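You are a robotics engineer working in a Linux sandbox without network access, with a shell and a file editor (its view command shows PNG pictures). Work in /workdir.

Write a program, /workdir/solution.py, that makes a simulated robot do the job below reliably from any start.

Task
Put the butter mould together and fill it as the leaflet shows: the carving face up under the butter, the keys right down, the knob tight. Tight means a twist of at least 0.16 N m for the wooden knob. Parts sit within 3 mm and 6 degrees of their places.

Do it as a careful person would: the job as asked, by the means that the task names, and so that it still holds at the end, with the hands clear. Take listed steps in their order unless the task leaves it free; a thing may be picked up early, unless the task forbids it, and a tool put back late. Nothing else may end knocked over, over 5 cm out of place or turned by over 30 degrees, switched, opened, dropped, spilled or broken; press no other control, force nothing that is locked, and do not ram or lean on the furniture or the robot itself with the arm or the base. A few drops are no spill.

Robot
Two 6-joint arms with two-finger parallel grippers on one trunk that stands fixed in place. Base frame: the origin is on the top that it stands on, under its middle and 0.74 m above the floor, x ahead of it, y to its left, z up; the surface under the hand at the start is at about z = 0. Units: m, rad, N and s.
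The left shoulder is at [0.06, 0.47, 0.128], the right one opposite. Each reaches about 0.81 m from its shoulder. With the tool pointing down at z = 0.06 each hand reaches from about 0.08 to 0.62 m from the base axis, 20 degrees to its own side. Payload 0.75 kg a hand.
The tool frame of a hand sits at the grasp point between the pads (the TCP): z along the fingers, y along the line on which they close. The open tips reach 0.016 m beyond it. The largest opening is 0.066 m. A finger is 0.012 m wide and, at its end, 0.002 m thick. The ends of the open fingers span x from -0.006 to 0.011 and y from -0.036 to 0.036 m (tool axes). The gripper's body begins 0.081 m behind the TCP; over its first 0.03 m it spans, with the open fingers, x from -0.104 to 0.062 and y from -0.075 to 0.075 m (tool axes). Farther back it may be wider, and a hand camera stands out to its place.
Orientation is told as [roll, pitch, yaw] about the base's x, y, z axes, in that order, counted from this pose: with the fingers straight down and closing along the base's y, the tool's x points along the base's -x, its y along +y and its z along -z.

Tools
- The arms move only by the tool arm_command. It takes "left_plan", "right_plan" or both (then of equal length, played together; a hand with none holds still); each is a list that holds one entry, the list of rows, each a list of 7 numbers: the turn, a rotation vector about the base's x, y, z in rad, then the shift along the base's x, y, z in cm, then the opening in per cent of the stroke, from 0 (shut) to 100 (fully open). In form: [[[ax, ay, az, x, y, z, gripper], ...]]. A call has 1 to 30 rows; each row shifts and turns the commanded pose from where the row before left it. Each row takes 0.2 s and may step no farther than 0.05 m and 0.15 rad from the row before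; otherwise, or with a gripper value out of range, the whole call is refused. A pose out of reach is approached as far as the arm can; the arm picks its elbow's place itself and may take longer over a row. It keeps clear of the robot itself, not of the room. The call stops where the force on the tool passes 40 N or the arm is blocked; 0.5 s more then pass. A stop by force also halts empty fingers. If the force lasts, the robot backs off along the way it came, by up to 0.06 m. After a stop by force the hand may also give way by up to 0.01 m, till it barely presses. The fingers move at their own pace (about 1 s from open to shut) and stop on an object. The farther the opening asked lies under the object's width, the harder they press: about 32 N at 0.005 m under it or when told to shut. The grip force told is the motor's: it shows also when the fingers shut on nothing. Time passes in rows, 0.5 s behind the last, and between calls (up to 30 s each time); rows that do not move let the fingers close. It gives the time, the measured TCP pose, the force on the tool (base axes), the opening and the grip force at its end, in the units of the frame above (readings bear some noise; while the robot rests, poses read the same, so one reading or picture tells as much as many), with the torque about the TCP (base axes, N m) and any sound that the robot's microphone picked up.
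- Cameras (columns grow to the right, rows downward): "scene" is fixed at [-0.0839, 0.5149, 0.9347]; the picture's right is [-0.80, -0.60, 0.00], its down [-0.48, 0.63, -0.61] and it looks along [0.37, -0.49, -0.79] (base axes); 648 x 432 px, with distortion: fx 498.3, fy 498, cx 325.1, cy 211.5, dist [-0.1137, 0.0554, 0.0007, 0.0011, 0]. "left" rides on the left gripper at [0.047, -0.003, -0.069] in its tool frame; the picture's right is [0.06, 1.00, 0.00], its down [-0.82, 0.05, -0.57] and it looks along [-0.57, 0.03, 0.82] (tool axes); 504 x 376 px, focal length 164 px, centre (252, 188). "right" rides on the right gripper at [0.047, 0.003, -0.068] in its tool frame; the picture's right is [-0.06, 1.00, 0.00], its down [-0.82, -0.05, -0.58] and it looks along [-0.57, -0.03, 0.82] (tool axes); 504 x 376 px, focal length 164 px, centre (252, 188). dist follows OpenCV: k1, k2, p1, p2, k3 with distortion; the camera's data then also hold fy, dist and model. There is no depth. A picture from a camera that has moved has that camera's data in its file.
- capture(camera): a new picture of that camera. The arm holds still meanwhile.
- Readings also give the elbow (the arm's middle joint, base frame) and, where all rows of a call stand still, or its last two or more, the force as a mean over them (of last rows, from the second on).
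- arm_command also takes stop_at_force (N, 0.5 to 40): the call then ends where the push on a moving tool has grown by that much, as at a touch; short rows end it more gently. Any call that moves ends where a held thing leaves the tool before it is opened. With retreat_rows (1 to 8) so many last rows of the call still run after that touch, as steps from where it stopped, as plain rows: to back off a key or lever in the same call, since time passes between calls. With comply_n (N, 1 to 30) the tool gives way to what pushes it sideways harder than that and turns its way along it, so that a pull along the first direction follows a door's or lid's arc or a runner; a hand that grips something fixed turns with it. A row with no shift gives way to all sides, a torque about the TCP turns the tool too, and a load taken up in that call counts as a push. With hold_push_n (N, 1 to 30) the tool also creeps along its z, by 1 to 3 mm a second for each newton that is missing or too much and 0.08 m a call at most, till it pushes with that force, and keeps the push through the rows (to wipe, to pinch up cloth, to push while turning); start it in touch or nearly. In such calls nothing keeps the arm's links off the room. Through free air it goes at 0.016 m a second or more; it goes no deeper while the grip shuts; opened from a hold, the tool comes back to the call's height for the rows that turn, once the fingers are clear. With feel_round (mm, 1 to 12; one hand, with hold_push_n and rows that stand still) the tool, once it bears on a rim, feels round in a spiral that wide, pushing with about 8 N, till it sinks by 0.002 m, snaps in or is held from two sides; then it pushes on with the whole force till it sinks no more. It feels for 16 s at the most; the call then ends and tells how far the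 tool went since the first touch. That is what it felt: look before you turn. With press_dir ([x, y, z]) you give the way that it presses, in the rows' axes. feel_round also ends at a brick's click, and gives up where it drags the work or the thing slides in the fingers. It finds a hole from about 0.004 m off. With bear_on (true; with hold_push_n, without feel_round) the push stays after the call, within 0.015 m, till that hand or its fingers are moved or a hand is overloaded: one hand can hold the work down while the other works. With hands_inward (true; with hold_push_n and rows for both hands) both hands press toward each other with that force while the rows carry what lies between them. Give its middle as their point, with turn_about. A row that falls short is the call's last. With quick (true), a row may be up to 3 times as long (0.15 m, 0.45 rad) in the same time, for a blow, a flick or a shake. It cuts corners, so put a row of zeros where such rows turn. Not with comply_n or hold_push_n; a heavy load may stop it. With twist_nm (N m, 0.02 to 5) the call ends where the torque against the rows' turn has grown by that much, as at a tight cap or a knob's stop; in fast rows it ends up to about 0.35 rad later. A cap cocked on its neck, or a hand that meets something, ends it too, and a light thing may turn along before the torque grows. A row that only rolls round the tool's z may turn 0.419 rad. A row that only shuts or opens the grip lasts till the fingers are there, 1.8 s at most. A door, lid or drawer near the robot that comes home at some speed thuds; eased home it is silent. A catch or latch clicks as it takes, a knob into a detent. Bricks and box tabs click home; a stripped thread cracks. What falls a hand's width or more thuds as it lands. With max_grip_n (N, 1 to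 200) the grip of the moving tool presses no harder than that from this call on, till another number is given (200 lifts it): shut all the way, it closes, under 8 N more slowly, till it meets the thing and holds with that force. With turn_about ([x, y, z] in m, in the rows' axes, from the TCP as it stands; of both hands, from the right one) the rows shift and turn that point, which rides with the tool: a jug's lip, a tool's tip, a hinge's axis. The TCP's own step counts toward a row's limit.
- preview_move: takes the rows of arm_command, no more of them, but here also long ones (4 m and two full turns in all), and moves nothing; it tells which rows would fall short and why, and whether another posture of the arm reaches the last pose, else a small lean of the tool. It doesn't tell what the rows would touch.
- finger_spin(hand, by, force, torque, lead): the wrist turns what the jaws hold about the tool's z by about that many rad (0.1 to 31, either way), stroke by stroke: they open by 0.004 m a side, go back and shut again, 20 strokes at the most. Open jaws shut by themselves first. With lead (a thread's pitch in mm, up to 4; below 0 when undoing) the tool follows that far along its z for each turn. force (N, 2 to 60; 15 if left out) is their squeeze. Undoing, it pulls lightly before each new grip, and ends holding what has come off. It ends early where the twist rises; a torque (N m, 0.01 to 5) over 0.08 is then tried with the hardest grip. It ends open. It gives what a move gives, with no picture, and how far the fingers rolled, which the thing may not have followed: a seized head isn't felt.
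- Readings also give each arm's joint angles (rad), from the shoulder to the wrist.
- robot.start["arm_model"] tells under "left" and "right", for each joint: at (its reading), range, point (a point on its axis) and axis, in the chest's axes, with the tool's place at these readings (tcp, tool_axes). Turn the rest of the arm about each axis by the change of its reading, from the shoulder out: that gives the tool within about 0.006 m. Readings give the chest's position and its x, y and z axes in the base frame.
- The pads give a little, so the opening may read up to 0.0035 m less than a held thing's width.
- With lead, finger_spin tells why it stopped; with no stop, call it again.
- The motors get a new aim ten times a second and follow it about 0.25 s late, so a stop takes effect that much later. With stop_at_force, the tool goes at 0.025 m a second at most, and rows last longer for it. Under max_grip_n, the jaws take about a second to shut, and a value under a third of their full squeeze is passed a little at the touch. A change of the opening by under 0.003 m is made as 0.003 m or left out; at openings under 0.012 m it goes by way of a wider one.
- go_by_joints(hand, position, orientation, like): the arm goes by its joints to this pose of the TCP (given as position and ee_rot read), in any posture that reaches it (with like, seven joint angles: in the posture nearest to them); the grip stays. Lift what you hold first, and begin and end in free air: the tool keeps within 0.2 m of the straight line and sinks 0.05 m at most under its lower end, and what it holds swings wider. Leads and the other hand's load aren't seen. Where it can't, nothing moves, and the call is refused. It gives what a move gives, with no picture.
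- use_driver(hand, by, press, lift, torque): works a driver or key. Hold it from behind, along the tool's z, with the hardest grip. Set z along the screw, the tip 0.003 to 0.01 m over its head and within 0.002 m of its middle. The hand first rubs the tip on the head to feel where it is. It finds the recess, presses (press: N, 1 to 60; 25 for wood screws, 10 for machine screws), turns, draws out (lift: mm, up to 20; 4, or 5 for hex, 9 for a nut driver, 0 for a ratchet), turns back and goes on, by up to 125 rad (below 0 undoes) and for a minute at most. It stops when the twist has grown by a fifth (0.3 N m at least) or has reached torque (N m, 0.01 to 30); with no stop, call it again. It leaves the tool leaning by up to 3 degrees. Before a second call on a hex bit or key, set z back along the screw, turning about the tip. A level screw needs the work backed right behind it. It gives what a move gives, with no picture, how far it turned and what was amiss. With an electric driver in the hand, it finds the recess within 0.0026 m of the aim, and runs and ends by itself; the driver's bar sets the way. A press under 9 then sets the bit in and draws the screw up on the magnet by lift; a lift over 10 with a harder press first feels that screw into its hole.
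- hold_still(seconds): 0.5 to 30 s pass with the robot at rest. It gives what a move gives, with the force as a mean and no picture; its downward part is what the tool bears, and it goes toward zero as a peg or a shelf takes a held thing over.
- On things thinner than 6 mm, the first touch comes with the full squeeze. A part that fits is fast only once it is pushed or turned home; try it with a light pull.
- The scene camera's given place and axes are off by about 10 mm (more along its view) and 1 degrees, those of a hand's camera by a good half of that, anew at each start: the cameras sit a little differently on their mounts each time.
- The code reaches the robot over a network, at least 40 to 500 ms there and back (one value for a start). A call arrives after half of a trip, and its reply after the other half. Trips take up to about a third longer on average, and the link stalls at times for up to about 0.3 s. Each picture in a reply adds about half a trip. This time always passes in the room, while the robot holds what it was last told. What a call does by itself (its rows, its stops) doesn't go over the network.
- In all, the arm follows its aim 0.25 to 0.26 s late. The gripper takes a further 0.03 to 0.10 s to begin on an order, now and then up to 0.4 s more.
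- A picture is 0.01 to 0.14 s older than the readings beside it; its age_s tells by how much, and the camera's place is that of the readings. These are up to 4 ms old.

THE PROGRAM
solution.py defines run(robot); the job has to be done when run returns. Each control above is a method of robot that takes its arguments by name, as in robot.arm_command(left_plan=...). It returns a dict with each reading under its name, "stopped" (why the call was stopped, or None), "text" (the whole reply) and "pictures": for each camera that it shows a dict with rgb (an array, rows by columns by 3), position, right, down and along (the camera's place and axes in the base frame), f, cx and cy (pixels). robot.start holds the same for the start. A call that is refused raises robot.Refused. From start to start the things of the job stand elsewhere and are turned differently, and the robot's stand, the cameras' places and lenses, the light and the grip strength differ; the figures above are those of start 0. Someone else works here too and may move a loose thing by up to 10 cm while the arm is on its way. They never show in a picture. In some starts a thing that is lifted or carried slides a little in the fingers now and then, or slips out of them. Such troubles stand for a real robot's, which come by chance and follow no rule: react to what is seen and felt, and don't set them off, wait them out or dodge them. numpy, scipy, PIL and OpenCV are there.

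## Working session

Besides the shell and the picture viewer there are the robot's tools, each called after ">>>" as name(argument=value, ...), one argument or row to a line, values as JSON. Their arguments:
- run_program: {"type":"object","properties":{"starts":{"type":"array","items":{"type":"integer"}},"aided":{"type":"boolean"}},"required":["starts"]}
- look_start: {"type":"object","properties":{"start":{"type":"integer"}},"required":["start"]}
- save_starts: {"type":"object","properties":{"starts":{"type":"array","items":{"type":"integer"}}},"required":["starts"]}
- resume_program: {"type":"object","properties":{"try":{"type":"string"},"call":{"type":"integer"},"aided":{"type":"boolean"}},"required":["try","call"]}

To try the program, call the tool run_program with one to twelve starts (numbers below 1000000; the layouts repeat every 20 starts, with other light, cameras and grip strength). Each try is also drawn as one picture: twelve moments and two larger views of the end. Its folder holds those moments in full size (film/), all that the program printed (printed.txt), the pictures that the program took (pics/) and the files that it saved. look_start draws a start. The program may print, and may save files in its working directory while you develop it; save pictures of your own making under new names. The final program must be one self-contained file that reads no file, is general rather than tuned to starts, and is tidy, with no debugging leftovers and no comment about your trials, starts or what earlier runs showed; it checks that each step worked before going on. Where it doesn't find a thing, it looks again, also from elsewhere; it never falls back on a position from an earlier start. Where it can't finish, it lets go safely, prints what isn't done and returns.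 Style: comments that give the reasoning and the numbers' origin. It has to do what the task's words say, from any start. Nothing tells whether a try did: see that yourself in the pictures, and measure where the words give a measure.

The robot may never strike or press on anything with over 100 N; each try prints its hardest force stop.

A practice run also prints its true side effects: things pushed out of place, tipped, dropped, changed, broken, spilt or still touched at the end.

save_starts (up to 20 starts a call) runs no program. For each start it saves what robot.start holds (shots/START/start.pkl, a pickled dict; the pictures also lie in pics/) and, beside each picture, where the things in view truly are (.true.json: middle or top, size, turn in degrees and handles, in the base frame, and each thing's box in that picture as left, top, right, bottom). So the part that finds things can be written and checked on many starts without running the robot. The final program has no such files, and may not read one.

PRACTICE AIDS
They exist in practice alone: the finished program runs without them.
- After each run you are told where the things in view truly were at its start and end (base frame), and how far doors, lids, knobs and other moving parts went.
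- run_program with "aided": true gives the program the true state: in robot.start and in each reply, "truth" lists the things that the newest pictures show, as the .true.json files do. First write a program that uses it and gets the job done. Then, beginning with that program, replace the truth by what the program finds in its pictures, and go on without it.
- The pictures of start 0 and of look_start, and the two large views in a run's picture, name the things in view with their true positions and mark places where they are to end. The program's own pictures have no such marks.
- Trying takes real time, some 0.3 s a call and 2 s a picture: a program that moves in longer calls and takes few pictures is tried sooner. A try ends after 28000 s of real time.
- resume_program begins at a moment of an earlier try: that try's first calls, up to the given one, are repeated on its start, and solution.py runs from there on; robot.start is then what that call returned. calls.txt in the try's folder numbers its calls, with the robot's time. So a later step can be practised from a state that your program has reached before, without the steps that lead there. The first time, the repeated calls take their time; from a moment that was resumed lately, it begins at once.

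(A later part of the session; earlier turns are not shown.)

```bash
cd /workdir; cat dev/g_bench.py
```

```text
# ---------------------------------------------------------------- where everything is

STANDING = spread([4, 4, 0.01], [0.01, 0.01, 3])  # a thing that stands flat at a known height
LYING = spread([5, 5, 3], [1.5, 1.5, 5])  # a loose thing, which may also rest on a tray's edge
# How far the parts of the mould may be from their seats.
SEATED = spread([0.5, 0.5, 0.2], [1, 0.7, 1])
PLAY = {BUTTER: spread([2.5, 2, 0.3], [0.3, 0.3, 2]), PRESSER: spread([0.6, 0.6, 0.5], [0.5, 0.5, 1]),
        KNOB: spread([1, 1, 2], [0.3, 0.3, 0.01])}
MATCH = 0.5  # right fits have a support of 0.6 to 0.9, wrong ones under 0.4
SLENDER = KEY, SIDE_BOARD  # they stand safely only in their holders
TRAY_TOP, PLINTH_TOP = 10 * MM, 22 * MM
# From these places a hand sees the plinth (the first two) and all of its own tray: how far ahead of
# the plinth and to the hand's own side of it, how high, and the tool's yaw and lean toward the middle.
OUTLOOKS = [(-0.02, 0.09, 0.21, 0, 20), (0, 0.10, 0.19, -90, 10), (0.025, 0.28, 0.19, -90, 0),
            (-0.065, 0.25, 0.20, 0, 0), (0.055, 0.23, 0.19, 0, 5), (0, 0.19, 0.19, 90, 10),
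            (0.065, 0.42, 0.19, 0, 0), (0.025, 0.46, 0.19, -90, 0), (-0.065, 0.44, 0.20, 0, 0)]
MIDDLE = np.array([0.33, 0, 0])  # of the space that both arms reach


def place(x, y, z, yaw=0.0):
    """A pose in the plinth's frame: mm from the middle of its top."""
    return pose(np.array([x, y, z]) * MM + PLINTH_TOP * Z, yaw=yaw)


def rests(shape):
    """The ways in which a loose part may rest: on a tray, the table or the plinth, an end board also flat."""
    levels = (TRAY_TOP, 0, PLINTH_TOP)
    flat = [pose((z + 9 * MM) * Z, rot(X * angle * DEG)) for z in levels[:2] for angle in (-90, 90)]
    return [pose(z * Z) for z in levels] + flat * (shape is END_BOARD)


def leaning(lean, heading=0):
    """The turn of a knob about its middle, which is about as high however it lies."""
    return pose(KNOB.centre, rot(Z * heading * DEG) @ rot(X * lean * DEG)) @ pose(-KNOB.centre)


# A knob that has toppled rests on its head, or on its neck and shoulder, where it leans 67 degrees.
TOPPLED = [leaning(180), *(leaning(67, heading) for heading in range(0, 360, 20))]


def accord(views, bodies, hiding):
    """Like support, but where little is to be seen, nothing speaks against the bodies."""
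    sure = matches(views, bodies, hiding)
    return float((sure.sum() + 0.7 * 20) / (len(sure) + 20))


class Bench:
    """The things on the table, and the hands whose cameras keep track of them."""

    def __init__(self, robot):
        self.left, self.right = self.hands = Hand(robot, "left"), Hand(robot, "right")
        self.hand = self.left  # the one at work
        self.bodies, self.lost = [], []  # the things whose places are known, and the others
        self.surveys, self.mapped = 0, False
        self.astray = False  # whether the mould has been missed in its place

    def add(self, shape, T, name):
        self.bodies.append(Body(shape, T, name))
        return self.bodies[-1]

    def lose(self, body):
        body.ride(None)
        body.seat = None
        self.bodies.remove(body)
        self.lost.append(body)

    def regain(self, body, T):
        body.T = T
        self.lost.remove(body)
        self.bodies.append(body)

    def others(self, *bodies):
        return [b for b in self.bodies if b not in bodies]

    def seated(self, *shapes):
        return [b for b in self.bodies if b.seat is not None and (b.shape in shapes or not shapes)]

    def loose(self, shape):
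        return [b for b in self.bodies if b.seat is None and b.shape is shape]

    def on_plinth(self, body):
        return inv(self.plinth.T) @ body.T

    # ------------------------------------------------------------ getting about

    @property
    def ceiling(self):
        """How high things swing over the table: 25 mm above all that stands there."""
        tops = [b.corners[:, 2].max() for b in self.bodies if b.carrier not in self.hands]
        return max(tops + [0.085]) + 0.025

    def park(self, hand):
        if not hand.parked:
            self.hand = hand
            hand.travel(pose([0.26, hand.sign * 0.47, 0.22], DOWN), self.ceiling)
            hand.parked = True

    def use(self, hand):
        """One arm works at a time, while the other waits out of its way."""
        self.park(self.right if hand is self.left else self.left)
        self.hand = hand

    def lookout(self):
        """The hand to look with: an empty one, if possible the one at work."""
        return max(self.hands, key=lambda h: (not h.load, h is self.hand))

    def overlook(self, hand, point, distance, yaw=0.0, sink=False):
        """Points the hand down at the point, leaning no more than its reach needs. Tells if it can.

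        Unless told to sink, it stays as high as things swing.
        """
        axis = np.cross(unit((point - hand.chain.point[0]) * [1, 1, 0]), Z)
        obstacles = [self.leaflet, TRUNK, *self.bodies * sink]
        for lean in range(0, 50, 5):
            R = rot(axis * lean * DEG) @ rot(Z * yaw) @ DOWN
            T = pose(point - distance * R[:, 2], R)
            q = hand.solve(T)
            if q is not None and q[2] > 0.7 and self.room(hand, T, STROKE, obstacles) > 0.01:
                self.use(hand)
                hand.opening = hand.opening if hand.load else STROKE
                hand.travel(T, self.ceiling, sink)
                return True
        return False

    def look_round(self, hand, point, distance, unsure=(), sink=False):
        """Views of the point from three sides."""
        return [self.look(hand, unsure) for yaw in (0, -90, 90) if self.overlook(hand, point, distance, yaw * DEG, sink)]

    def empty_hands(self, point):
        """The hands that hold nothing, the one nearer to the point first."""
        return sorted((h for h in self.hands if not h.load), key=lambda h: norm(point - h.chain.point[0]))

    @staticmethod
    def room(hand, T, opening, bodies):
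        """How far the gripper at T stays from the table and these bodies."""
        gripper = [*hand.fingers(T, opening), Body(PALM, T)]
        return min(min(a.corners[:, 2].min(), *[clearance(a, b) for b in bodies]) for a in gripper)

    def glance(self, hand, centre, outlook):
        ahead, aside, height, yaw, lean = outlook
        R = rot(X * -hand.sign * lean * DEG) @ rot(Z * hand.sign * yaw * DEG) @ DOWN
        self.use(hand)
        hand.opening = STROKE
        hand.travel(pose([centre[0] + ahead, centre[1] + hand.sign * aside, height], R), self.ceiling)
        return hand.capture()

    # ------------------------------------------------------------ mapping the table

    def register(self, hand, view, unsure=(), start=None):
        """Finds the view's true pose from the things that it shows, and lets the hand learn from it."""
        known = self.others(*unsure, hand.load)
        expected = hand.expect(view)[1]
        told, sigma = view.T, np.sqrt(np.diag(expected))
        reach = min(3 + 2.5 * view.f * (sigma[3:].max() + sigma[:3].max() / 0.2), 24)
        if start is None:
            guesses = scatter(told, expected, 5 * (reach > 12))
            view.score, doubt = best_fit(view, expected, [view], known, reach, unsure, guesses)
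        else:
            doubt = fit([view], known, {view: expected}, 4, unsure, {view: start})[view]
            view.score = support([view], known, unsure)
        if view.score < MATCH:
            view.T = told
            return False
        hand.learn(view, doubt)
        return True

    def find(self, shape, views, centre, radius, yaws, doubt=LYING):
        """The best match for a shape that runs into no known thing: its support and its pose."""
        def rate(T):
            body = Body(shape, T)
            fit(views, [body], {body: doubt}, 5, self.bodies)
            free = all(clearance(body, other) > -4 * MM for other in (*self.bodies, self.leaflet))
            return free * support(views, [body], self.bodies), body.T

        best = 0.0, pose(centre)
        for rest in rests(shape) if shape in NAMES else [pose()]:
            poses = likely_poses(shape, views, centre, radius, rest, yaws, 3, self.bodies)
            poses += [poses[0] @ T for T in TOPPLED if shape is KNOB]
            best = max(best, *map(rate, poses), key=first)
            if best[0] > 0.7:
                break
        return best

    def locate(self, body, views, centre, radius):
        """Takes a lost part back among the known things if these views show it."""
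        views = [v for v in views if v.score >= MATCH]
        if views:
            yaws = [0.0] if body.shape is KNOB else np.arange(-90, 90, 4) * DEG
            body.score, T = self.find(body.shape, views, centre, radius, yaws)
            if body.shape in SLENDER:  # it may be in its holder, which does not count as a free place
                probe = Body(body.shape, body.source)
                score = best_fit(probe, STANDING, views, [probe], 4, self.bodies)[0]
                body.score, T = max((body.score, T), (score, probe.T), key=first)
            if body.score >= MATCH:
                self.regain(body, T)
        return body in self.bodies

    def spot_plinth(self, hand, view):
        """First fixes, made while the camera may lean 6 degrees more than told; the best comes first.

        Each has its support, the plinth's pose, the view, and the view's pose in the plinth's frame.
        """
        expected = hand.expect(view)[1]
        told, fixes, yaws = view.T, [], np.arange(-15, 16, 3) * DEG
        for roll, pitch in np.ndindex(3, 3):
            view.T = tipped = nudged(told, np.array([0, 0, 0, roll - 1, pitch - 1, 0]) * 4 * DEG)
            body = Body(PLINTH, likely_poses(PLINTH, [view], MIDDLE, 0.2, pose(), yaws, 1)[0])
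            view.T = told
            fit([view], [body], {view: expected, body: STANDING * 10 ** 2}, 12, guess={view: tipped})
            seen_from = inv(body.T) @ view.T
            if all(norm(gap(seen_from, other[3])[:3]) > 3 * MM for other in fixes):
                fixes.append((support([view], [body], few=60), body.T, view, seen_from))
        return sorted(fixes, key=lambda fix: -fix[0])

    def calibrate(self, hand, views, fixes):
        """Lets the hand learn from the fix that suits all views best: one may take a tray for the plinth."""
        before, tries = (hand.errors, hand.doubt), []
        for _, _, spotted_in, seen_from in fixes:
            hand.errors, hand.doubt = before[0], before[1].copy()
            self.register(hand, spotted_in, start=self.plinth.T @ seen_from)
            for view in views:
                self.register(hand, view)
            tries.append((support(views, self.bodies), hand.errors, hand.doubt))
        hand.errors, hand.doubt = max(tries, key=first)[1:]

    def survey(self):
        """Finds the plinth roughly, then has each hand look over its half of the table."""
        self.bodies, self.lost = [], []
        aside = [0, 0.03, -0.03][self.surveys % 3] * (X + Y)  # a new survey looks from elsewhere
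        self.surveys += 1
        for hand in self.hands:
            hand.forget()
            hand.sync()
            self.park(hand)
        for scout, outlook in itertools.product(self.hands, OUTLOOKS[:3]):
            score, T = self.spot_plinth(scout, self.glance(scout, MIDDLE + aside, outlook))[0][:2]
            if score > 0.57:
                break
        else:
            raise Trouble("the plinth was not found")
        self.map_table({hand: [self.glance(hand, T[:3, 3] + aside / 2, outlook) for outlook in OUTLOOKS]
                        for hand in sorted(self.hands, key=lambda h: h is not scout)})

    def map_table(self, views):
        fixes = {}
        for hand in self.hands:
            hand.find_mount(views[hand])
            for view in views[hand]:
                hand.mask(view)
            fixes[hand] = [fix for view in views[hand][:3] for fix in self.spot_plinth(hand, view)[:2]]
        first_doubt = {hand: hand.doubt.copy() for hand in self.hands}
        best = max(fixes[self.left] + fixes[self.right], key=first)
        self.plinth = self.add(PLINTH, best[1], "plinth")
        self.leaflet = Body(LEAFLET, self.plinth.T @ pose(0.2 * X), "leaflet")
        for hand in self.hands:
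            self.calibrate(hand, views[hand][:5], fixes[hand])
        trays = {}
        for hand, shape in zip(self.hands, (MOULD_TRAY, BUTTER_TRAY)):
            good = [v for v in views[hand][:5] if self.register(hand, v)]
            yaws = yaw_of(self.plinth.T) + np.arange(-10, 11) * DEG
            score, T = self.find(shape, good, apply(self.plinth.T, hand.sign * 0.3 * Y), 0.1, yaws, STANDING)
            if score < 0.4:
                raise Trouble(f"the {hand.side} tray was not found")
            trays[hand] = self.add(shape, T, "tray")
        for hand, shape, spots in ((self.left, SIDE_BOARD, RAILS), (self.right, KEY, HOLDERS)):
            for spot in spots:
                self.add(shape, trays[hand].T @ pose(np.r_[spot, 10] * MM), NAMES[shape])
        self.adjust(views)
        for hand, shapes in zip(self.hands, ((END_BOARD, END_BOARD, BLOCK), (BUTTER, PRESSER, KNOB))):
            for shape in shapes:
                self.lost.append(Body(shape, trays[hand].T, NAMES[shape]))
                self.locate(self.lost[-1], views[hand], trays[hand].T[:3, 3], 0.26)
            # The same pictures serve again, so what they have taught must not count twice.
            hand.doubt = first_doubt[hand]
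        good = self.adjust(views)
        if len(good) < len(OUTLOOKS) * 1.5:
            raise Trouble("the pictures of the table do not agree")
        for body in self.bodies:
            body.score = support(good, [body], self.others(body))
            body.source = body.T if body.shape in SLENDER else None
        fit(good, [self.leaflet], {self.leaflet: spread([10, 20, 0.01], [0.01, 0.01, 2])}, 16, self.bodies)
        self.mapped = True

    def adjust(self, views):
        """Fits all views and things together, and returns the views that match."""
        good = [view for hand in self.hands for view in views[hand] if self.register(hand, view)]
        free = {**{v: spread(1, 0.3) for v in good}, **{b: STANDING for b in self.others(self.plinth)}}
        fit(good, self.bodies, free, 4)
        return good

    def search(self, body, seat):
        """Looks for a lost part: round the place where it last was, in its seat, then all over the table."""
        last = body.T[:3, 3] * [1, 1, 0]
        hands = self.empty_hands(last)
        if self.locate(body, self.look_round(hands[0], last, 0.18), last, 0.13):
            return
        if norm((self.plinth.T @ seat - body.T)[:2, 3]) < 0.1 and self.has_dropped_in(hands[0], body, seat):
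            return
        for hand in hands:
            views = [self.glance(hand, self.plinth.T[:3, 3], outlook) for outlook in OUTLOOKS]
            for view in views:
                self.register(hand, view)
            if self.locate(body, views, apply(self.plinth.T, hand.sign * 0.27 * Y), 0.3):
                return
        raise Trouble(f"the {body.name} was not found")

    def search_mould(self):
        """Looks for the plinth, with all that is on it, round the place where it last was."""
        mould, last = [self.plinth, *self.seated()], self.plinth.T
        views = self.look_round(self.lookout(), last[:3, 3], 0.18, mould)
        yaws = yaw_of(last) + np.arange(-45, 46, 3) * DEG
        guesses = likely_poses(PLINTH, views, last[:3, 3], 0.13, pose(), yaws, 4)
        self.astray = False
        if best_fit(self.plinth, STANDING * 10 ** 2, views, mould, 6, self.others(*mould), guesses)[0] < MATCH:
            self.plinth.T = last
            raise Trouble("the mould was not found")

    def has_dropped_in(self, hand, body, seat):
        """Takes a lost part back if it is clearly seen in its seat, or next to that."""
        views = self.inspect(hand, (0, -90, 90))
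        body.ride(self.plinth)
        self.regain(body, self.plinth.T @ seat)
        body.seat = seat
        fit(views, [body], {body: PLAY.get(body.shape, SEATED)}, 4, self.others(body))
        with contextlib.suppress(Trouble):
            self.confirm(views, body)
        if body in self.bodies and support(views, [body], self.others(body)) < 0.55:
            self.lose(body)
        return body in self.bodies

    # ------------------------------------------------------------ keeping track

    def look(self, hand, unsure=()):
        """Takes a picture and updates the poses of the hand and its load; the unsure bodies may have moved."""
        view = hand.capture()
        hand.mask(view, hand.load)
        self.register(hand, view, unsure)
        hand.trust(view)
        if hand.load:
            self.check_hold(hand, view)
            hand.mask(view, hand.load)
        return view

    def check_hold(self, hand, view):
        """Finds how the load lies in the fingers. A picture tells little along its line of sight, so the
        load is given only the freedom that it has: it shifts as it is taken, slides down as it is
        carried, and pivots about the fingertips at a touch.
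        """
        load, mould = hand.load, self.seated()
        held, tips = load.T, apply(hand.T, TIP)
        axes = np.c_[held[:3, 0], np.cross(Z, held[:3, 0]), Z]
        hand.mask(view)
        behind, sure = evidence([view], [self.plinth, *mould], self.others(load, self.plinth, *mould))

        def judge(*scene):
            """The load cannot hide a clear edge of the mould, nor lie beside the fingers."""
            own, hidden = matches(*scene), np.maximum(2 * sure[load.hides(view.T[:3, 3], behind)] - 1, 0)
            return (own.sum() - hidden.sum()) / (len(own) + 10) - (load.depth(tips[None])[0] < -2 * MM)

        def attempt(shift, turn, slides=(), pivots=()):
            turns = [axes[:, 0] * angle for angle in pivots]
            if load.shape is KNOB:  # its outline is the same however it leans
                turn, turns = 0.01, []
            elif load.shape is PRESSER:  # it may also turn about its round boss
                turn, turns = [*turn[:2], 2], turns + [Z * angle for angle in (-10, -5, 5, 10)]
            guesses = [shifted(held, -z * MM * Z) for z in slides]
            guesses += [pose(tips, rot(t * DEG)) @ pose(-tips) @ held for t in turns]
            load.T, doubt = held, spread(shift, turn, axes, tips - held[:3, 3])
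            return best_fit(load, doubt, [view], [load], 6, mould, guesses, judge)[0], load.T

        before = judge([view], [load], mould)
        if load.grounded:
            score, T = attempt([0.4, 0.7, 0.01], [0.01, 0.01, 0.7])
        elif load.fresh:
            score, T = attempt([0.4, 1, 2], [2, 0.5, 0.5], (4, 8))
        elif min(clearance(load, body) for body in (self.plinth, *mould)) < 3 * MM:
            score, T = attempt([0.1, 0.15, 2], [2, 0.15, 0.15], [-4], (-8, -4, 4, 8))
        else:
            score, T = attempt([0.1, 0.15, 3], [0.3, 0.15, 0.15], (4, 8))
        if score < min(load.score - 0.12, 0.55) and not load.grounded:
            wide = attempt([0.1, 2, 4], [5, 0.15, 0.15], (-4, 12, 16), range(-36, 37, 8))
            if wide[0] > score + 0.15:
                score, T = wide
        # What the picture shows poorly would wander if every fit were taken; a true shift gains over 0.03 a mm.
        jump = np.linalg.norm(apply(T, load.shape.corners) - apply(held, load.shape.corners), axis=1).max() / MM
        margin = 0.02 if load.fresh else np.clip(0.027 * jump, 0.02, 0.25)
        load.score, load.T = (score, T) if score > before + margin else (before, held)
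        load.fresh = False

    def check_loose(self, hand, body, doubt):
        """Looks at a part that lies loose, and gives it up for lost if it is not as it was."""
        view, others = self.look(hand, [body]), self.others(body)
        usual, body.score = body.score, best_fit(body, doubt, [view], [body], 6, others)[0]
        if body.score < min(0.65 * usual, 0.55):
            self.lose(body)
            raise Trouble(f"the {body.name} is not where it was")

    def watch(self, hand):
        """A look at the mould. Its parts have some play, and a push may have slid all of it."""
        parts = self.seated()
        view = self.look(hand)
        mould = [self.plinth, *(b for b in parts if b.shape in (END_BOARD, SIDE_BOARD))]
        rest = self.others(*mould, hand.load)
        before, score = self.plinth.T, accord([view], mould, rest)
        if score < MATCH:
            doubt = STANDING * 2 ** 2
            if best_fit(self.plinth, doubt, [view], mould, 8, rest, scatter(before, doubt, 12))[0] < score + 0.1:
                self.plinth.T = before
        last = {b: b.T for b in parts}
        for body in parts:
            body.local = body.seat
        free = {view: spread(0.7, 0.2), self.plinth: spread([1, 1, 0.01], [0.01, 0.01, 0.3]),
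                **{b: PLAY.get(b.shape, SEATED) for b in parts}}
        fit([view], self.others(hand.load), free, 4, guess=last)
        hand.trust(view)
        view.ride(self.plinth)  # so that it still suits the mould after later fits
        self.plinth.score = accord([view], mould, rest)
        # A push slides it by a few mm; a longer way must be seen clearly.
        if self.plinth.score < (0.35 if norm((self.plinth.T - before)[:3, 3]) < 6 * MM else 0.65):
            self.astray = True
            raise Trouble("the mould is not as it was")
        return view

    def inspect(self, hand, yaws=(0,)):
        """Looks at the mould from above; at a yaw of 0 its length lies across the picture."""
        above = (self.plinth.T @ place(-5, 0, 80))[:3, 3]
        return [self.watch(hand) for yaw in yaws if self.overlook(hand, above, 0.06, yaw * DEG)]

    def confirm(self, views, body):
        """Checks that a part is in its seat: if it looks doubtful, whether another pose suits better."""
        others, home = self.others(body), self.plinth.T @ body.seat
        body.score = accord(views, [body], others)
        if body.score > 0.65:
            return
        probe, mould = Body(body.shape, body.T), [b for b in self.seated() if b is not body]
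        overlap = {b: min(clearance(body, b), 0) - 2 * MM for b in others}

        def tally(*_):
            """Counts for the whole mould, since the part hides some of it. A third of all points match by chance."""
            if any(clearance(probe, b) < overlap[b] for b in others):
                return -np.inf
            return (matches(views, [probe, *mould], self.others(body, *mould)) - 0.5).sum()

        seated, count = tally(), len(matches(views, [body], others))
        doubt = spread([4, 4, 6], [12, 4, 4], home[:3, :3], home[:3, :3] @ body.shape.centre)
        guesses = [shifted(T, 8 * MM * Z) for T in scatter(home, doubt, 16)]
        gain = best_fit(probe, doubt, views, [probe], 6, others, guesses, tally)[0] - seated
        off = norm(apply(probe.T, body.shape.centre) - apply(home, body.shape.centre))
        score = support(views, [probe], others)
        if gain > 0.1 * count + 6 and off > 3.5 * MM and score >= MATCH:
            body.T, body.seat, body.score = probe.T, None, score
            raise Trouble(f"the {body.name} is not in its seat")
        if body.score < 0.4:
            self.lose(body)
            raise Trouble(f"the {body.name} is not to be seen in the mould")
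```

```bash
cd /workdir; mkdir -p old/dev_049 && cp dev/g_*.py dev/x_dev.py dev/build.py old/dev_049/; cat dev/x_dev.py; cat dev/build.py; cat runs/049_start112/printed.txt | head -40; cat dev/kf.py
```

```text
# ---- development shim: logs, checkpoints
import pickle, io, os, time, traceback, json
CFG = json.load(open('/workdir/dev/cfg.json')) if os.path.exists('/workdir/dev/cfg.json') else {}
np.set_printoptions(linewidth=200, suppress=True, precision=2)
LOG = dict(views=[], lines=[], calls=0, truth=None, t=0, label='')
def note(*a):
    LOG['lines'].append(f"[{LOG['calls']} {LOG['t']:.0f}s] " + ' '.join(str(x) for x in a))
class Proxy:
    def __init__(s, robot): s.r = robot; s.start = robot.start; s.Refused = robot.Refused
    def __getattr__(s, name):
        def call(**k):
            try: r = getattr(s.r, name)(**k)
            except s.r.Refused as e: note('REFUSED', name, e); raise
            if LOG['calls'] > CFG.get('calls', 1100): raise Stop
            LOG['calls'] += 1; LOG['t'] = r.get('t', LOG['t']); LOG['reply'] = r
            if r.get('truth') is not None and name == 'capture': _moved(r['truth']); LOG['truth'] = r['truth']
            if r.get('stopped'): note('STOPPED', name, r['stopped'])
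            if r.get('sound') or 'ound' in r.get('text', '').replace('round', ''): note('SOUND', r.get('sound'), [l for l in r['text'].split('\n') if 'ound' in l])
            if name not in ('arm_command', 'capture', 'go_by_joints'): note(name, k, r['text'][:700].replace('\n', ' | '))
            return r
        return call
SEEN = []
def _moved(truth):
    new = [t for t in truth if not any(t['name'] == o['name'] and norm(np.array(t['centre']) - o['centre']) < 0.0025 and abs(wrap(t['yaw'] - o['yaw'], 360)) < 3 and abs(t['tilt'] - o['tilt']) < 3 for o in SEEN)]
    if new and LOG['label'] != 'survey' and SEEN: note('   true', *[f"{t['name'].split()[-2]} {t['centre']} {t['yaw']} {t['tilt']};" for t in new])
    SEEN.extend(new)
def _names(): return {id(v): k for k, v in globals().items() if isinstance(v, (Shape, type)) and k[0] != '_' and (isinstance(v, Shape) or v.__module__ == __name__)}
def dumps(o):
    N = _names(); f = io.BytesIO()
    class P(pickle.Pickler):
        def persistent_id(s, x): return 'ROBOT' if isinstance(x, Proxy) else N.get(id(x))
    P(f).dump(o); return f.getvalue()
def loads(b, robot=None):
    class U(pickle.Unpickler):
        def persistent_load(s, k): return robot if k == 'ROBOT' else globals()[k]
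    return U(io.BytesIO(b)).load()
def rel(job, T):
    A = inv(job.plinth.T) @ T; R = A[:3, :3]
    if R[0, 0] < 0: R = R @ rot(Z * np.pi)
    return f'{A[:3, 3] / MM - [0, 0, 22]} {rotvec(R) / DEG}'
def wrap_method(cls, name, after, before=None):
    f = getattr(cls, name)
    def g(s, *a, **k):
        if before: before(s, *a, **k)
        try: r = f(s, *a, **k)
        except Trouble:
            if name in ('watch', 'check_loose'): after(s, None, *a, **k)
            raise
        after(s, r, *a, **k); return r
    setattr(cls, name, g)
def keep(job, hand, view, tag=''):
    B = job.bodies
    e = dict(rgb=view.rgb, T=view.T, told=view.told, q=view.q, f=view.f, blind=np.packbits(view.blind), side=hand.side, width=view.width, call=LOG['calls'], label=LOG['label'] + tag,
        bodies=[(b.shape, b.T, b.name) for b in B], seats=[b.seat for b in B], load=B.index(hand.load) if hand.load else None, hold=hand.load.local if hand.load else None, mount=hand.mount, lens=hand.lens, truth=LOG['truth'])
    if LOG['views'] and LOG['views'][-1]['rgb'] is view.rgb: LOG['views'][-1] = e
    else: LOG['views'].append(e)
def _look(s, view, hand, *a):
    keep(s, hand, view); LOG['view'] = view
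    o = f'look#{len(LOG["views"]) - 1} {view.score:.2f} left {hand.leftover * 1000}'
    if hand.load: o += f'\n      load {hand.load.score:.2f} at {rel(s, hand.load.T)} tips {apply(hand.grasp, TIP) / MM} {rotvec(hand.grasp[:3, :3] @ GRASPS[hand.load.shape].pose(np.sign(hand.load.local[0, 1]) * -1, 0)[:3, :3].T) / DEG}'
    note(o)
def _watch(s, view, hand):
    keep(s, hand, LOG['view']); o = f'\n      mould {s.plinth.score:.2f} at {gap(s.plinth.T, LOG.setdefault("plinth", s.plinth.T))[[0, 1, 5]] / [MM, MM, DEG]}'
    if hand.load: o += f'\n      now {rel(s, hand.load.T)}'
    for b in s.seated():
        if b.shape in (END_BOARD, KNOB, PRESSER) or not hand.load: o += f'\n      {b.name[:2]} {gap(b.local, b.seat) / np.repeat([MM, DEG], 3)}'
    LOG['lines'][-1] += o
def _loose(s, r, hand, body, *a):
    keep(s, hand, LOG['view']); LOG['lines'].append(f'      {body.name} {body.score:.2f} at {rel(s, body.T)}')
class Stop(Exception): pass
def install():
    global best_fit
    wrap_method(Bench, 'look', _look); wrap_method(Bench, 'watch', _watch); wrap_method(Bench, 'check_loose', _loose)
    wrap_method(Bench, 'glance', lambda s, v, hand, *a: keep(s, hand, v, ' glance'))
    wrap_method(Bench, 'locate', lambda s, r, b, v, *a: note('locate', b.name, r, f'{b.score:.2f} at', rel(s, b.T), len(v)))
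    wrap_method(Bench, 'map_table', lambda s, r, v: note('mapped', np.array([b.score for b in s.bodies]), np.array([[w.score for w in v[h]] for h in s.hands]).ravel(), 'leaflet', rel(s, s.leaflet.T)))
    wrap_method(Worker, 'plan', lambda s, r, hand, body, *a, **k: note('plan', hand.side, body.name, f'{r[0]:.2f}', r[1], None if r[2] is None else f'z {r[2][:3, 2]} x {r[2][:3, 0]}'))
    bf = best_fit
    def best_fit(item, doubt, views, bodies, reach, hiding=(), guesses=(), judge=support):
        if getattr(judge, '__name__', '') == 'judge' and len(guesses) < 8: return bf(item, doubt, views, bodies, reach, hiding, guesses, judge)
        T = item.T; b = judge(views, bodies, hiding) if judge is not support else 0
        r = bf(item, doubt, views, bodies, reach, hiding, guesses, judge)
        if isinstance(item, Body) and guesses: note('wide', NAMES.get(item.shape, item.name), f'{float(b):.2f} to {r[0]:.2f} at', gap(item.T, T) / np.repeat([MM, DEG], 3))
        return r
    def _thread(s, r):
        note('thread', r, (s.held - s.stud)[:3, 3] / MM, [(t['name'].split()[0], t['centre']) for t in LOG['truth'] or [] if t['name'] in ('wooden knob', 'presser plate')])
    wrap_method(Job, 'takes_thread', _thread)
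    def _bt(s, r, *a):
        N = {t['name']: t['centre'] for t in LOG['truth'] or []}
        if s.seated(BUTTER) and not s.seated(PRESSER): note('butter est', r[:2] / MM, 'is', (np.array(N.get('butter block', np.nan)) - N.get('mould plinth', np.nan)) / MM)
    wrap_method(Job, 'butter_offset', _bt)
    wrap_method(Bench, 'search_mould', lambda s, r: note('mould found', s.plinth.T[:3, 3] / MM, yaw_of(s.plinth.T) / DEG))
    wrap_method(Job, 'poise', lambda s, r, T: note('poised', (s.hand.T - T)[:3, 3] / MM))
    wrap_method(Hand, 'roll', lambda s, r, a: note(f'roll {a:.2f} shifted', (s.T - LOG['T'])[:3, 3] / MM, f'tw {s.twist:.2f} w {s.width / MM:.1f}'), lambda s, a: LOG.update(T=s.T))
    wrap_method(Bench, 'confirm', lambda s, r, v, b: note('confirmed', b.name, f'{b.score:.2f} at n', len(matches(v, [b], s.others(b)))))
    def _mv(s, r, *T, n='', **k):
        p = s.load.local[:3, 3] if s.load else TIP; T = [t for t in T if np.ndim(t) == 2]
        note(n, s.side[0], 'off', (apply(s.T, p) - apply(T[-1], p)) / MM, gap(s.T, T[-1])[3:] / DEG, f'q2 {s.q[2]:.2f}', f'tw {s.twist:.2f} w {s.width / MM:.1f}')
    for n in ('travel', 'move'): wrap_method(Hand, n, lambda s, r, *T, n=n, **k: _mv(s, r, *T, n=n))
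    def _relax(s, r): note('relax', s.side[0], (s.T - LOG['T'])[:3, 3] / MM)
    wrap_method(Hand, 'relax', _relax, lambda s: LOG.update(T=s.T))
    def _bring(s, r, *T, **k): LOG['lines'][-1] = LOG['lines'][-1].split(' move ')[0] + f' bring miss {r} now {rel(s, s.hand.load.T)} trim {s.trim / MM}'
    wrap_method(Worker, 'bring', _bring)
    wrap_method(Worker, 'enter', lambda s, r, *a, **k: note('entered', s.trim / MM))
    wrap_method(Hand, 'grip', lambda s, r, o, **k: note('grip', f'{o / MM:.0f} -> {s.width / MM:.1f}', LOG['reply'].get(s.side + '_grasp_force')))
    advance = Job.advance
    def _advance(job):
        i = LOG['i']; LOG['i'] += 1; LOG['job'] = job
        LOG['label'] = 'survey' if not job.mapped else 'mould' if job.astray else 'search' if job.lost else 'review' if not job.reviewed else NAMES[job.due()[0][0]] if job.due() else 'end'
        LOG['checks'][i] = (LOG['calls'], dumps(job)); LOG['steps'].append(f"{i}:{LOG['label'].split()[0]}@{LOG['calls']}")
        if i >= CFG.get('last', 999) or LOG['troubles'] > CFG.get('troubles', 6): raise Stop
        note('=====', i, LOG['label'])
        try: return advance(job)
        except Trouble as t:
            note('TROUBLE', t); LOG['troubles'] += 1; LOG['steps'].append('!'); raise
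    Job.advance = _advance
_run = run
def run(robot):
    global Job
    install(); robot = Proxy(robot); LOG.update(i=0, checks={}, steps=[], troubles=0); cls = Job
    try:
        if CFG.get('resume'):
            old = pickle.load(open(f"/workdir/runs/{CFG['resume']}/checks.pkl", 'rb')); LOG['i'] = first = CFG['first']
            job = loads(old[first][1], robot); LOG['calls'] = old[first][0]; job.astray = False
            for b in job.bodies + job.lost: b.source = getattr(b, 'source', getattr(job, 'sources', {}).get(b, b.T if b.shape in SLENDER else None))
            LOG['checks'] = {k: v for k, v in old.items() if k < first}
            cls.__new__ = lambda c, *a: job; cls.__init__ = lambda s, r: None
        if robot.start.get('truth'): _moved(robot.start['truth'])
        _run(robot)
    except Stop: pass
    except Exception:
        note(traceback.format_exc()); print(traceback.format_exc()[-600:])
    print(' '.join(LOG['steps']), f"t {LOG['t']:.0f} cpu {time.process_time():.0f}")
    open('log.txt', 'w').write('\n'.join(LOG['lines']) + '\n'); open('views.pkl', 'wb').write(dumps(LOG['views'])); pickle.dump(LOG['checks'], open('checks.pkl', 'wb'))
import sys,os,json
parts=['g_geom','g_shape','g_models','g_vision','g_hand','g_bench','g_job']
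s=''.join(open(f'/workdir/dev/{p}.py').read() for p in parts if os.path.exists(f'/workdir/dev/{p}.py'))
cfg={}
for a in sys.argv[1:]:
    if '=' in a:
        k,v=a.split('=');cfg[k]=int(v) if v.lstrip('-').isdigit() else v
    else: s+='\n\n'+open(f'/workdir/dev/{a}.py').read()
s=s.replace("CFG = json.load(open('/workdir/dev/cfg.json')) if os.path.exists('/workdir/dev/cfg.json') else {}",f'CFG = {cfg!r}')
open('/workdir/solution.py','w').write(s);compile(s,'solution.py','exec');print(s.count('\n'),'lines')
Trouble: the knob is not where it was.
Trouble: the knob is not on the stud.
Trouble: the knob is not where it was.
Trouble: the knob is not on the stud.
Trouble: the knob was not found.
Trouble: the knob was not found.
Trouble: the knob was not found.
Trouble: the knob is not on the stud.
Trouble: the knob is not on the stud.
Trouble: the left arm was stopped in row 2 (left hand): the held thing left the tool; the commanded pose is now the measured one.
0:survey@0 1:end@43 2:end@75 3:carved@107 4:side@135 5:side@244 6:key@302 7:key@344 8:key@386 9:key@427 10:butter@469 11:presser@516 12:knob@549 ! 13:search@581 14:review@588 15:knob@590 ! 16:search@645 17:review@652 18:knob@654 ! 19:search@660 20:review@667 21:knob@669 ! 22:search@716 ! 23:search@769 ! 24:search@823 ! 25:search@877 26:review@892 27:knob@894 ! 28:search@937 29:review@944 30:knob@946 ! 31:search@991 32:review@998 33:knob@1000 ! 34:review@1041 t 2136 cpu 241
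exec(open('/workdir/dev/lib.py').read())
import time
j=load_job('049_start112',15);knob=next(b for b in j.bodies if b.shape is KNOB)
print(min(apply(pose(1.5*MM*Z)@leaning(78),KNOB.corners)[:,2])/MM, min(apply(leaning(67),KNOB.corners)[:,2])/MM)
for p in [(-181,95,-22),(-135,0,-22),(137,-275,-12),(109,16,-22),(-110,-20,-22),(60,-200,-12),(-121,-38,-22),(140,-200,-12),(-200,-60,-22),(55,0,0),(100,200,-12)]:
  for lean,rest,tilts in ((180,pose(1.5*MM*Z)@leaning(78),range(-134,-121,2)),(67,pose(),STEEP)):
    out=[]
    for heading in ([0] if lean==180 else (0,90,180,270)):
      knob.T=j.plinth.T@place(*p)@leaning(lean,heading);t=time.time()
      ways=j.ways_to_table(KNOB,rest);c,turn,G,hand,b=j.choose(KNOB,ways,j.hands,tilts)
      out.append(f"{c:.1f} {hand and hand.side[0]} {G is not None and round(np.arccos(-G[2,2])/DEG)} {time.time()-t:.0f}s")
    print(p,lean,out)
```

```bash
cd /workdir; cat dev/g_hand.py; cat dev/g_models.py
```

```text
# ---------------------------------------------------------------- the arms

class Trouble(Exception):
    """A step has not worked."""


class Hand:
    """An arm with its gripper and camera. Its methods take true poses, not those that the robot tells.

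    The told ones are off by several mm and degrees. Offsets of the six joints, of the arm's base and
    of the camera on its mount explain that to about 0.3 mm; they are learnt from every picture.
    """
    JOINT_DOUBT = np.diag(np.r_[np.array([2, 1, 1, 3, 2.5, 1.5]) * DEG, np.array([12, 12, 5]) * MM] ** 2)

    def __init__(self, robot, side):
        self.robot, self.side = robot, side
        self.sign = 1 if side == "left" else -1
        self.chain = Chain(robot.start, side)
        self.opening, self.parked = STROKE, False
        self.load, self.span = None, 0.0  # what it holds, and the width at which it took that
        self._read(robot.start)
        self.aim = self.q
        # The camera's told pose in the tool's frame, and what each picture gave for it.
        self.lens = inv(self.chain.forward(self.q)[0]) @ View(robot.start["pictures"][side]).told
        self.lenses = [self.lens]
        self.forget()

    def forget(self):
        self.errors = np.zeros(15)  # joints, base, mount
        self.doubt = block_diag(self.JOINT_DOUBT, spread(8, 0.8))
        self.leftover = np.zeros(6)  # what the newest picture showed beyond the errors

    # ------------------------------------------------------------ where the hand is

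    def _read(self, reply):
        told = pose(reply[self.side + "_position"],
                    Rotation.from_euler("xyz", reply[self.side + "_ee_rot"]).as_matrix() @ DOWN)
        # The joints' own readings are rounded more coarsely than the pose.
        self.q = self._joints(told, np.array(reply[self.side + "_joint angles"])[Chain.USED])
        self.width = reply[self.side + "_grip_width"]
        self.twist = -float(told[:3, 2] @ reply[self.side + "_wrist_torque"])  # against a clockwise turn

    def _joints(self, told, near):
        q = self.chain.inverse(told, near)
        return near if q is None else q

    def tool(self, q):
        return shifted(self.chain.forward(q + self.errors[:6])[0], self.errors[6:9])

    @property
    def T(self):
        return nudged(self.tool(self.q), self.leftover)

    @property
    def mount(self):
        """The camera's true pose in the tool's frame."""
        return nudged(self.lens, self.errors[9:])

    @property
    def grasp(self):
        """The tool's pose in its load's frame."""
        return inv(self.load.local)

    def solve(self, T, near=None):
        """The joint readings at which the tool is at T, or None if the arm cannot work there."""
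        target = shifted(nudged(T, -self.leftover), -self.errors[6:9])
        if near is None:
            out = target[:3, 3] - 0.2 * target[:3, 2] - self.chain.point[1]
            heading = np.arctan2(out[1], out[0])
            near = np.array([heading * self.chain.axis[0, 2], 0.2, 1.3, 0, 1.5, 0])
            twist = (inv(self.chain.forward(near)[0]) @ target)[:2, 0]
            near[5] = np.arctan2(twist[1], twist[0]) * np.sign(self.chain.axis[5] @ self.chain.tool[:3, 2])
        q = self.chain.inverse(target, near + self.errors[:6])
        if q is None:
            return None
        q = wrap(q - self.errors[:6])
        inside = np.all((q > self.chain.range[:, 0] + 0.03) & (q < self.chain.range[:, 1] - 0.03))
        # With the elbow or the wrist almost straight, small steps need large turns of the joints.
        return q if inside and q[2] > 0.1 and q[4] > 0.1 else None

    def reach(self, T, near=None):
        q = self.solve(T, near)
        if q is None:
            raise Trouble(f"the {self.side} arm cannot reach {T[:3, 3].round(2)}")
        return q

    # ------------------------------------------------------------ moving

    def _call(self, control, **arguments):
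        try:
            return getattr(self.robot, control)(**arguments)
        except self.robot.Refused as refusal:
            raise Trouble(f"the robot refused a call: {refusal}") from refusal

    def _send(self, rows, **options):
        rows = [[*map(float, row), float(100 * self.opening / STROKE)] for row in rows]
        for i in range(0, len(rows), 30):
            reply = self._call("arm_command", **{self.side + "_plan": [rows[i:i + 30]]}, **options)
            self._read(reply)
            if reply["stopped"]:
                self.aim = self.q
                raise Trouble(f"the {self.side} arm was {reply['stopped']}")
        if self.load and self.width < self.span - 4 * MM:
            raise Trouble(f"the {self.load.name} has slipped out")

    def _lead(self, q, way):
        """How far the joints' aims must be ahead for them to get to q, moving that way (-1 to 1).

        Weight makes them sag and friction holds them back, the shoulder the more the farther the arm
        reaches out. The numbers (mrad) come from driving each joint to and fro in eight postures.
        """
        reach = -self.chain.forward(q)[1][2, 1]
        sag = np.array([2, -48 * reach, -4.5, 0.5, -3, 2])
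        play = np.array([2, 5 + 27 * reach, 6.5, 3, 5, 2])
        return (sag + play * way) * 1e-3

    def _steer(self, aims, rest):
        """Gives the joints one aim after another. The rows of rest let the soft arm catch up."""
        rows = []
        for aim in aims:
            step = gap(self.chain.forward(aim)[0], self.chain.forward(self.aim)[0])
            parts = int(max(norm(step[:3]) / 0.048, norm(step[3:]) / 0.145)) + 1
            rows += [np.r_[step[3:], 100 * step[:3]] / parts] * parts
            self.aim = aim
        self.parked = False
        self._send(rows + [np.zeros(6)] * rest)

    def _follow(self, path, rest=3):
        aims, behind = [], self.q
        for q in path:
            way = np.clip((q - behind) / 0.004, -1, 1)
            behind = q - 0.004 * way
            aims.append(q + self._lead(q, way))
        self._steer(aims, rest)

    def relax(self):
        """Takes the push off, slowly, so that the arm does not spring on when it lets go."""
        self._steer(np.linspace(self.aim, self.q + self._lead(self.q, 0), 6)[1:], 0)

    def sync(self):
        """Gives the arm an aim outright, in free air: rows only add to its aim, which it never tells."""
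        aim = self.q + self._lead(self.q, 0)
        T = self.chain.forward(aim)[0]
        turn = Rotation.from_matrix(T[:3, :3] @ DOWN).as_euler("xyz")
        self._read(self._call("go_by_joints", hand=self.side, position=T[:3, 3].tolist(),
                              orientation=turn.tolist(), like=np.insert(aim, 2, 0).tolist()))
        self.aim = aim

    def _raised(self, q, height):
        """q with the shoulder lifted till gripper and load are that high; this never leaves the reach."""
        low = [*self.fingers(np.eye(4), self.opening, FINGERTIPS), Body(PALM, np.eye(4))]
        low += [Body(self.load.shape, self.load.local)] if self.load else []
        q, points = q.copy(), np.vstack([body.corners for body in low])
        for _ in range(3):
            q[1] += max(height - apply(self.tool(q), points)[:, 2].min(), 0) / self.chain.forward(q)[1][2, 1]
        return q

    def travel(self, T, height, sink=True):
        """Rises to height, swings over joint by joint and sinks to T; the way up from both must be clear."""
        goal = self.reach(T)
        stops = [self.q, self._raised(self.q, height), self._raised(goal, height), goal][:3 + sink]
        path = []
        for leg, (a, b) in enumerate(zip(stops, stops[1:])):
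            count = int(max(norm(gap(self.tool(a), self.tool(b))[:3]) / 0.025, np.abs(b - a).max() / 0.11)) + 2
            for share in (1 - np.cos(np.pi * np.arange(1, count + 1) / count)) / 2:
                if norm(b - a) > 1e-3:
                    q = a + share * (b - a)
                    path.append(self._raised(q, height) if leg == 1 else q)
        self._follow(path)

    def move(self, *poses, pace=0.008):
        """Goes straight from pose to pose, by about pace in each row; it ends within 1 to 2 mm."""
        path, here = [self.q], self.T
        for T in poses:
            step = gap(T, here)
            count = int(max(norm(step[:3]) / pace, norm(step[3:]) * 0.1 / pace)) + 1
            for i in range(count):
                path.append(self.reach(nudged(here, step * (i + 1) / count), path[-1]))
            here = T
        self._follow(path[1:], rest=2)

    def shift(self, step, pace=0.008):
        """Moves straight by step, or by as much of it as the arm reaches."""
        for share in (1, 0.75, 0.5, 0.25):
            if self.solve(shifted(self.T, share * step), self.q) is not None:
                return self.move(shifted(self.T, share * step), pace=pace)

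    def roll(self, angle):
        """Turns the tool about its z. The other joints keep their aims, so their friction holds them still."""
        turn = np.eye(6)[5] * angle * np.sign(self.chain.axis[5] @ self.chain.tool[:3, 2])
        self._steer(np.linspace(self.aim, self.aim + turn, int(abs(angle) / 0.14) + 2)[1:], 2)

    def back_off(self, distance=0.035):
        self.shift(-distance * self.T[:3, 2])

    def grip(self, opening, **options):
        self.opening = min(opening, STROKE)
        self._send([np.zeros(6)] * 2, **options)

    def take(self, body, force):
        self.grip(0, max_grip_n=force)
        body.ride(self)
        body.local[1, 3] = 0  # the fingers have centred it
        self.load, self.span = body, self.width

    def hand_off(self, carrier=None):
        """Counts the load as resting on the carrier, or else on the table, and returns it."""
        body, self.load = self.load, None
        body.ride(carrier)
        return body

    # ------------------------------------------------------------ seeing

    @staticmethod
    def fingers(T, width, shapes=FINGERS):
        return [Body(shape, T @ pose(Y * s * width / 2)) for s, shape in zip((-1, 1), shapes)]

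    def capture(self):
        view = View(self._call("capture", camera=self.side)["pictures"][self.side])
        self.lenses.append(inv(self.chain.forward(self.q)[0]) @ view.told)
        self.lens = nudged(self.lens, np.median([gap(T, self.lens) for T in self.lenses], axis=0))
        # The arm creeps on after a move, so the picture's own pose is the newer reading.
        view.q = self.q = self._joints(view.told @ inv(self.lens), self.q)
        view.T, view.width = self.T @ self.mount, self.width
        self.mask(view)
        return view

    def mask(self, view, load=None):
        """Marks where the fingers and this load of theirs hide the room."""
        tool = view.T @ inv(self.mount)
        held = [Body(load.shape, tool @ load.local)] if load else []
        view.blind = view.covered(self.fingers(tool, view.width) + held)
        view.blind[318:] = True  # the fingers' carriage

    def find_mount(self, views):
        """Finds how the camera sits, from where it sees the open fingers."""
        # The room changes from picture to picture, so the brightest of each pixel leaves only them dark.
        grey = np.sort([v.rgb.mean(2) for v in views], axis=0)[-2]
        view = copy.copy(views[0])
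        view.T, tips = self.lens, self.fingers(np.eye(4), view.width, FINGERTIPS)
        view.load(np.dstack([grey.clip(0, 110)] * 3))
        guesses = [self._sight(view, grey < level) for level in (60, 75, 90)]
        score, doubt = best_fit(view, self.doubt[9:, 9:], [view], tips, 8, guesses=guesses)
        if score < 0.4:  # half of the model's edges lie within the dark fingers, so a right fit has 0.5
            raise Trouble(f"the {self.side} camera does not make out the fingers")
        self.errors[9:], self.doubt[9:, 9:] = gap(view.T, self.lens), doubt + spread(0.4, 0.15)

    @staticmethod
    def _sight(view, dark):
        """Moves the view to where the rays through the upper inner corners of both dark fingers meet."""
        across, goals = [], []
        for side in (-1, 1):
            half = dark & (side * (np.arange(view.size[0]) - view.centre[0]) > 0)
            labels = cv2.connectedComponents(half.astype(np.uint8))[1]
            v, u = np.nonzero(labels == np.bincount(labels[half], minlength=1).argmax())
            ray = unit(view.rays(np.c_[u, v][[np.argmin(v + 0.7 * side * u)]])[0])
            across.append(np.eye(3) - np.outer(ray, ray))
            goals.append(across[-1] @ (TIP + 5 * MM * X + side * view.width / 2 * Y))
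        return pose(np.linalg.lstsq(np.vstack(across), np.concatenate(goals), rcond=None)[0], view.T[:3, :3])

    def expect(self, view):
        """Puts the view where the errors say it is. Returns how it depends on them, and its covariance."""
        tool, J = self.chain.forward(view.q + self.errors[:6])
        view.T = shifted(tool, self.errors[6:9]) @ self.mount
        J[:3] += np.cross(J[3:].T, tool[:3, :3] @ self.mount[:3, 3]).T
        H = np.c_[J, np.eye(6, 3), np.kron(np.eye(2), tool[:3, :3])]
        return H, H @ self.doubt @ H.T + spread(0.5, 0.15)

    def learn(self, view, doubt):
        """Corrects the errors by the view's fitted pose, which has this covariance (a Kalman step)."""
        seen, mount = view.T, self.mount
        H, expected = self.expect(view)
        gain = self.doubt @ H.T @ np.linalg.inv(expected)
        self.errors = self.errors + gain @ gap(seen, view.T)
        self.doubt = self.doubt - gain @ (expected - doubt) @ gain.T
        # The errors drift with posture and load, so old pictures must slowly lose their say.
        self.doubt[:9, :9] += self.JOINT_DOUBT * 0.015 ** 2
        if self.load:  # it stays where the camera has seen it
            self.load.local = self.mount @ inv(mount) @ self.load.local
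        view.T = seen
        self.trust(view)

    def trust(self, view):
        """Takes the view's fitted pose as the truth for the moves that follow."""
        self.leftover = gap(view.T @ inv(self.mount), self.tool(view.q))


# ---------------------------------------------------------------- the kit
# Sizes in mm, measured in close pictures. Each part's origin is the middle of its underside,
# and its axes are those that it has in the finished mould, whose length runs along y.

SLOT_Y = 59.0
PLINTH = Shape(box(90, 110, (0, 22)),
               marks=[e for s in (-1, 1) for e in rectangle(28.6, (s * SLOT_Y - 9.6, s * SLOT_Y + 9.6), 22)])


def _end_board():
    pieces = [box(28, 9, (0, 70))]
    for s in (-1, 1):
        z = (29, 50)
        pieces += [box((s * 28, s * 39), 9, z), box((s * 55, s * 64), 9, z),
                   box((s * 39, s * 55), (4, 9), z), box((s * 39, s * 55), (-9, -4), z)]
    return Shape(*pieces)


def _side_board():
    pieces = [box(6, 90, (0, 20)), box(6, 90, (43, 62)), box(6, 49.4, (20, 43))]
    return Shape(*pieces, *[box(6, (s * 68.6, s * 90), (20, 43)) for s in (-1, 1)])


END_BOARD, SIDE_BOARD = _end_board(), _side_board()
KEY = Shape(slab([(-7.2, 0), (0, 0), (3.5, 8.5), (3.5, 34.5), (-9.5, 34.5), (-9.5, 8.5)], 3.25),
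            slab([(-9.5, 34.5), (9.5, 34.5), (9.5, 66.5), (8, 70), (4, 72), (-9.5, 72)], 3.25))
# The carving is a flower between two sprays of leaves; the block matches well only with that face up.
_PETALS = [oval(11.55 * np.cos(a * DEG), 11.55 * np.sin(a * DEG), 12, 7.5, 2.7, a) for a in range(0, 360, 45)]
_LEAVES = [oval(s * 5.55, e * y, 12, 5.75, 2.1, s * e * 50)
           for s in (-1, 1) for e in (-1, 1) for y in (26.15, 33.2, 40.2)]
BLOCK = Shape(box(27.3, 49.4, (0, 12)), marks=[side for cut in _PETALS + _LEAVES for side in cut])
BUTTER = Shape(rounded(25.5, 48, 5.5, [(5.5, 0), (1.6, 1.6), (0, 5.5), (0, 32.5), (1.6, 36.4), (5.5, 38)]))
_BOSS = turned([(11, 12), (11, 32)]), turned([(3.6, 32), (3.6, 43.3)], 12)  # the presser's, with its stud
_FEET = oval(0, 0, 12, 11.2, 11.2, 0) + oval(0, 0, 32, 3.7, 3.7, 0)
PRESSER, BOSS = Shape(box(27, 49, (0, 12)), *_BOSS, marks=_FEET), Shape(*_BOSS, marks=_FEET)
KNOB = Shape(turned([(10.8, 0), (10.8, 8)]),
             turned([(10.8, 8), (17, 15), (17.9, 17), (17.9, 29), (16.9, 31), (14.8, 32.2), (7, 33)]),
             marks=oval(0, 0, 0, 4.1, 4.1, 0))
NAMES = {END_BOARD: "end board", BLOCK: "carved block", SIDE_BOARD: "side board", KEY: "key",
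         BUTTER: "butter", PRESSER: "presser", KNOB: "knob"}
# One tray holds the side boards between rails; the other has holders for the keys and a sheet of paper.
RAILS = [(-100, 70), (-15, 70)]
HOLDERS = [(-112.3, y) for y in (125.1, 65.1, 5.1, -54.9)]
_TRAY = rounded(165, 175, 10, [(0, 0), (0, 10)])
MOULD_TRAY = Shape(_TRAY, *[box((x + s * 6.5, x + s * 13), (y - 40, y + 40), (10, 22))
                            for x, y in RAILS for s in (-1, 1)])
BUTTER_TRAY = Shape(_TRAY, *[box((x - 15.2, x + 8.7), (y - 9.7, y + 9.7), (10, 32)) for x, y in HOLDERS],
                    marks=rectangle((-40, 45.7), (24.4, 150.5), 10))
LEAFLET = Shape(slab([(0, 0), (124, 265), (193, 0)], 210))
TRUNK = Body(Shape(turned([(55, 0), (55, 500)], 12)), np.eye(4))  # the robot's own post and its foot


# The gripper, in the tool's axes. The fingers were measured in the hands' pictures, with y counted
# from their gripping faces; they lean inward and touch a thing only with the last few mm.
TIP = np.array([3.2, 0, 16.3]) * MM  # between the middles of the fingers' ends
STROKE = 66 * MM


def _fingers(*pieces):
    return [Shape(*[np.vstack(p) * [1, s, 1] for p in pieces]) for s in (-1, 1)]


_END = box((-1.7, 8.2), (0, 1.55), (16.3, 16.3))
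FINGERTIPS = _fingers([_END, box((-18.3, 17.4), (4.5, 22.1), (-30, -30))])
FINGERS = _fingers([_END, box((-29, 23.4), (7.5, 35.4), (-60, -60))],
                   [box((-22, 21), (6, 27), (-40, -40)), box((-29, 26), (7, 45), (-47, -80))])
# The gripper's body as the robot's description gives it, and a 42 mm housing behind the camera's lens.
PALM = Shape(box((-104, 62), 75, (-160, -81)),
             slab([(64, -57), (30, -81), (43, -100), (77, -76)], 24))
```

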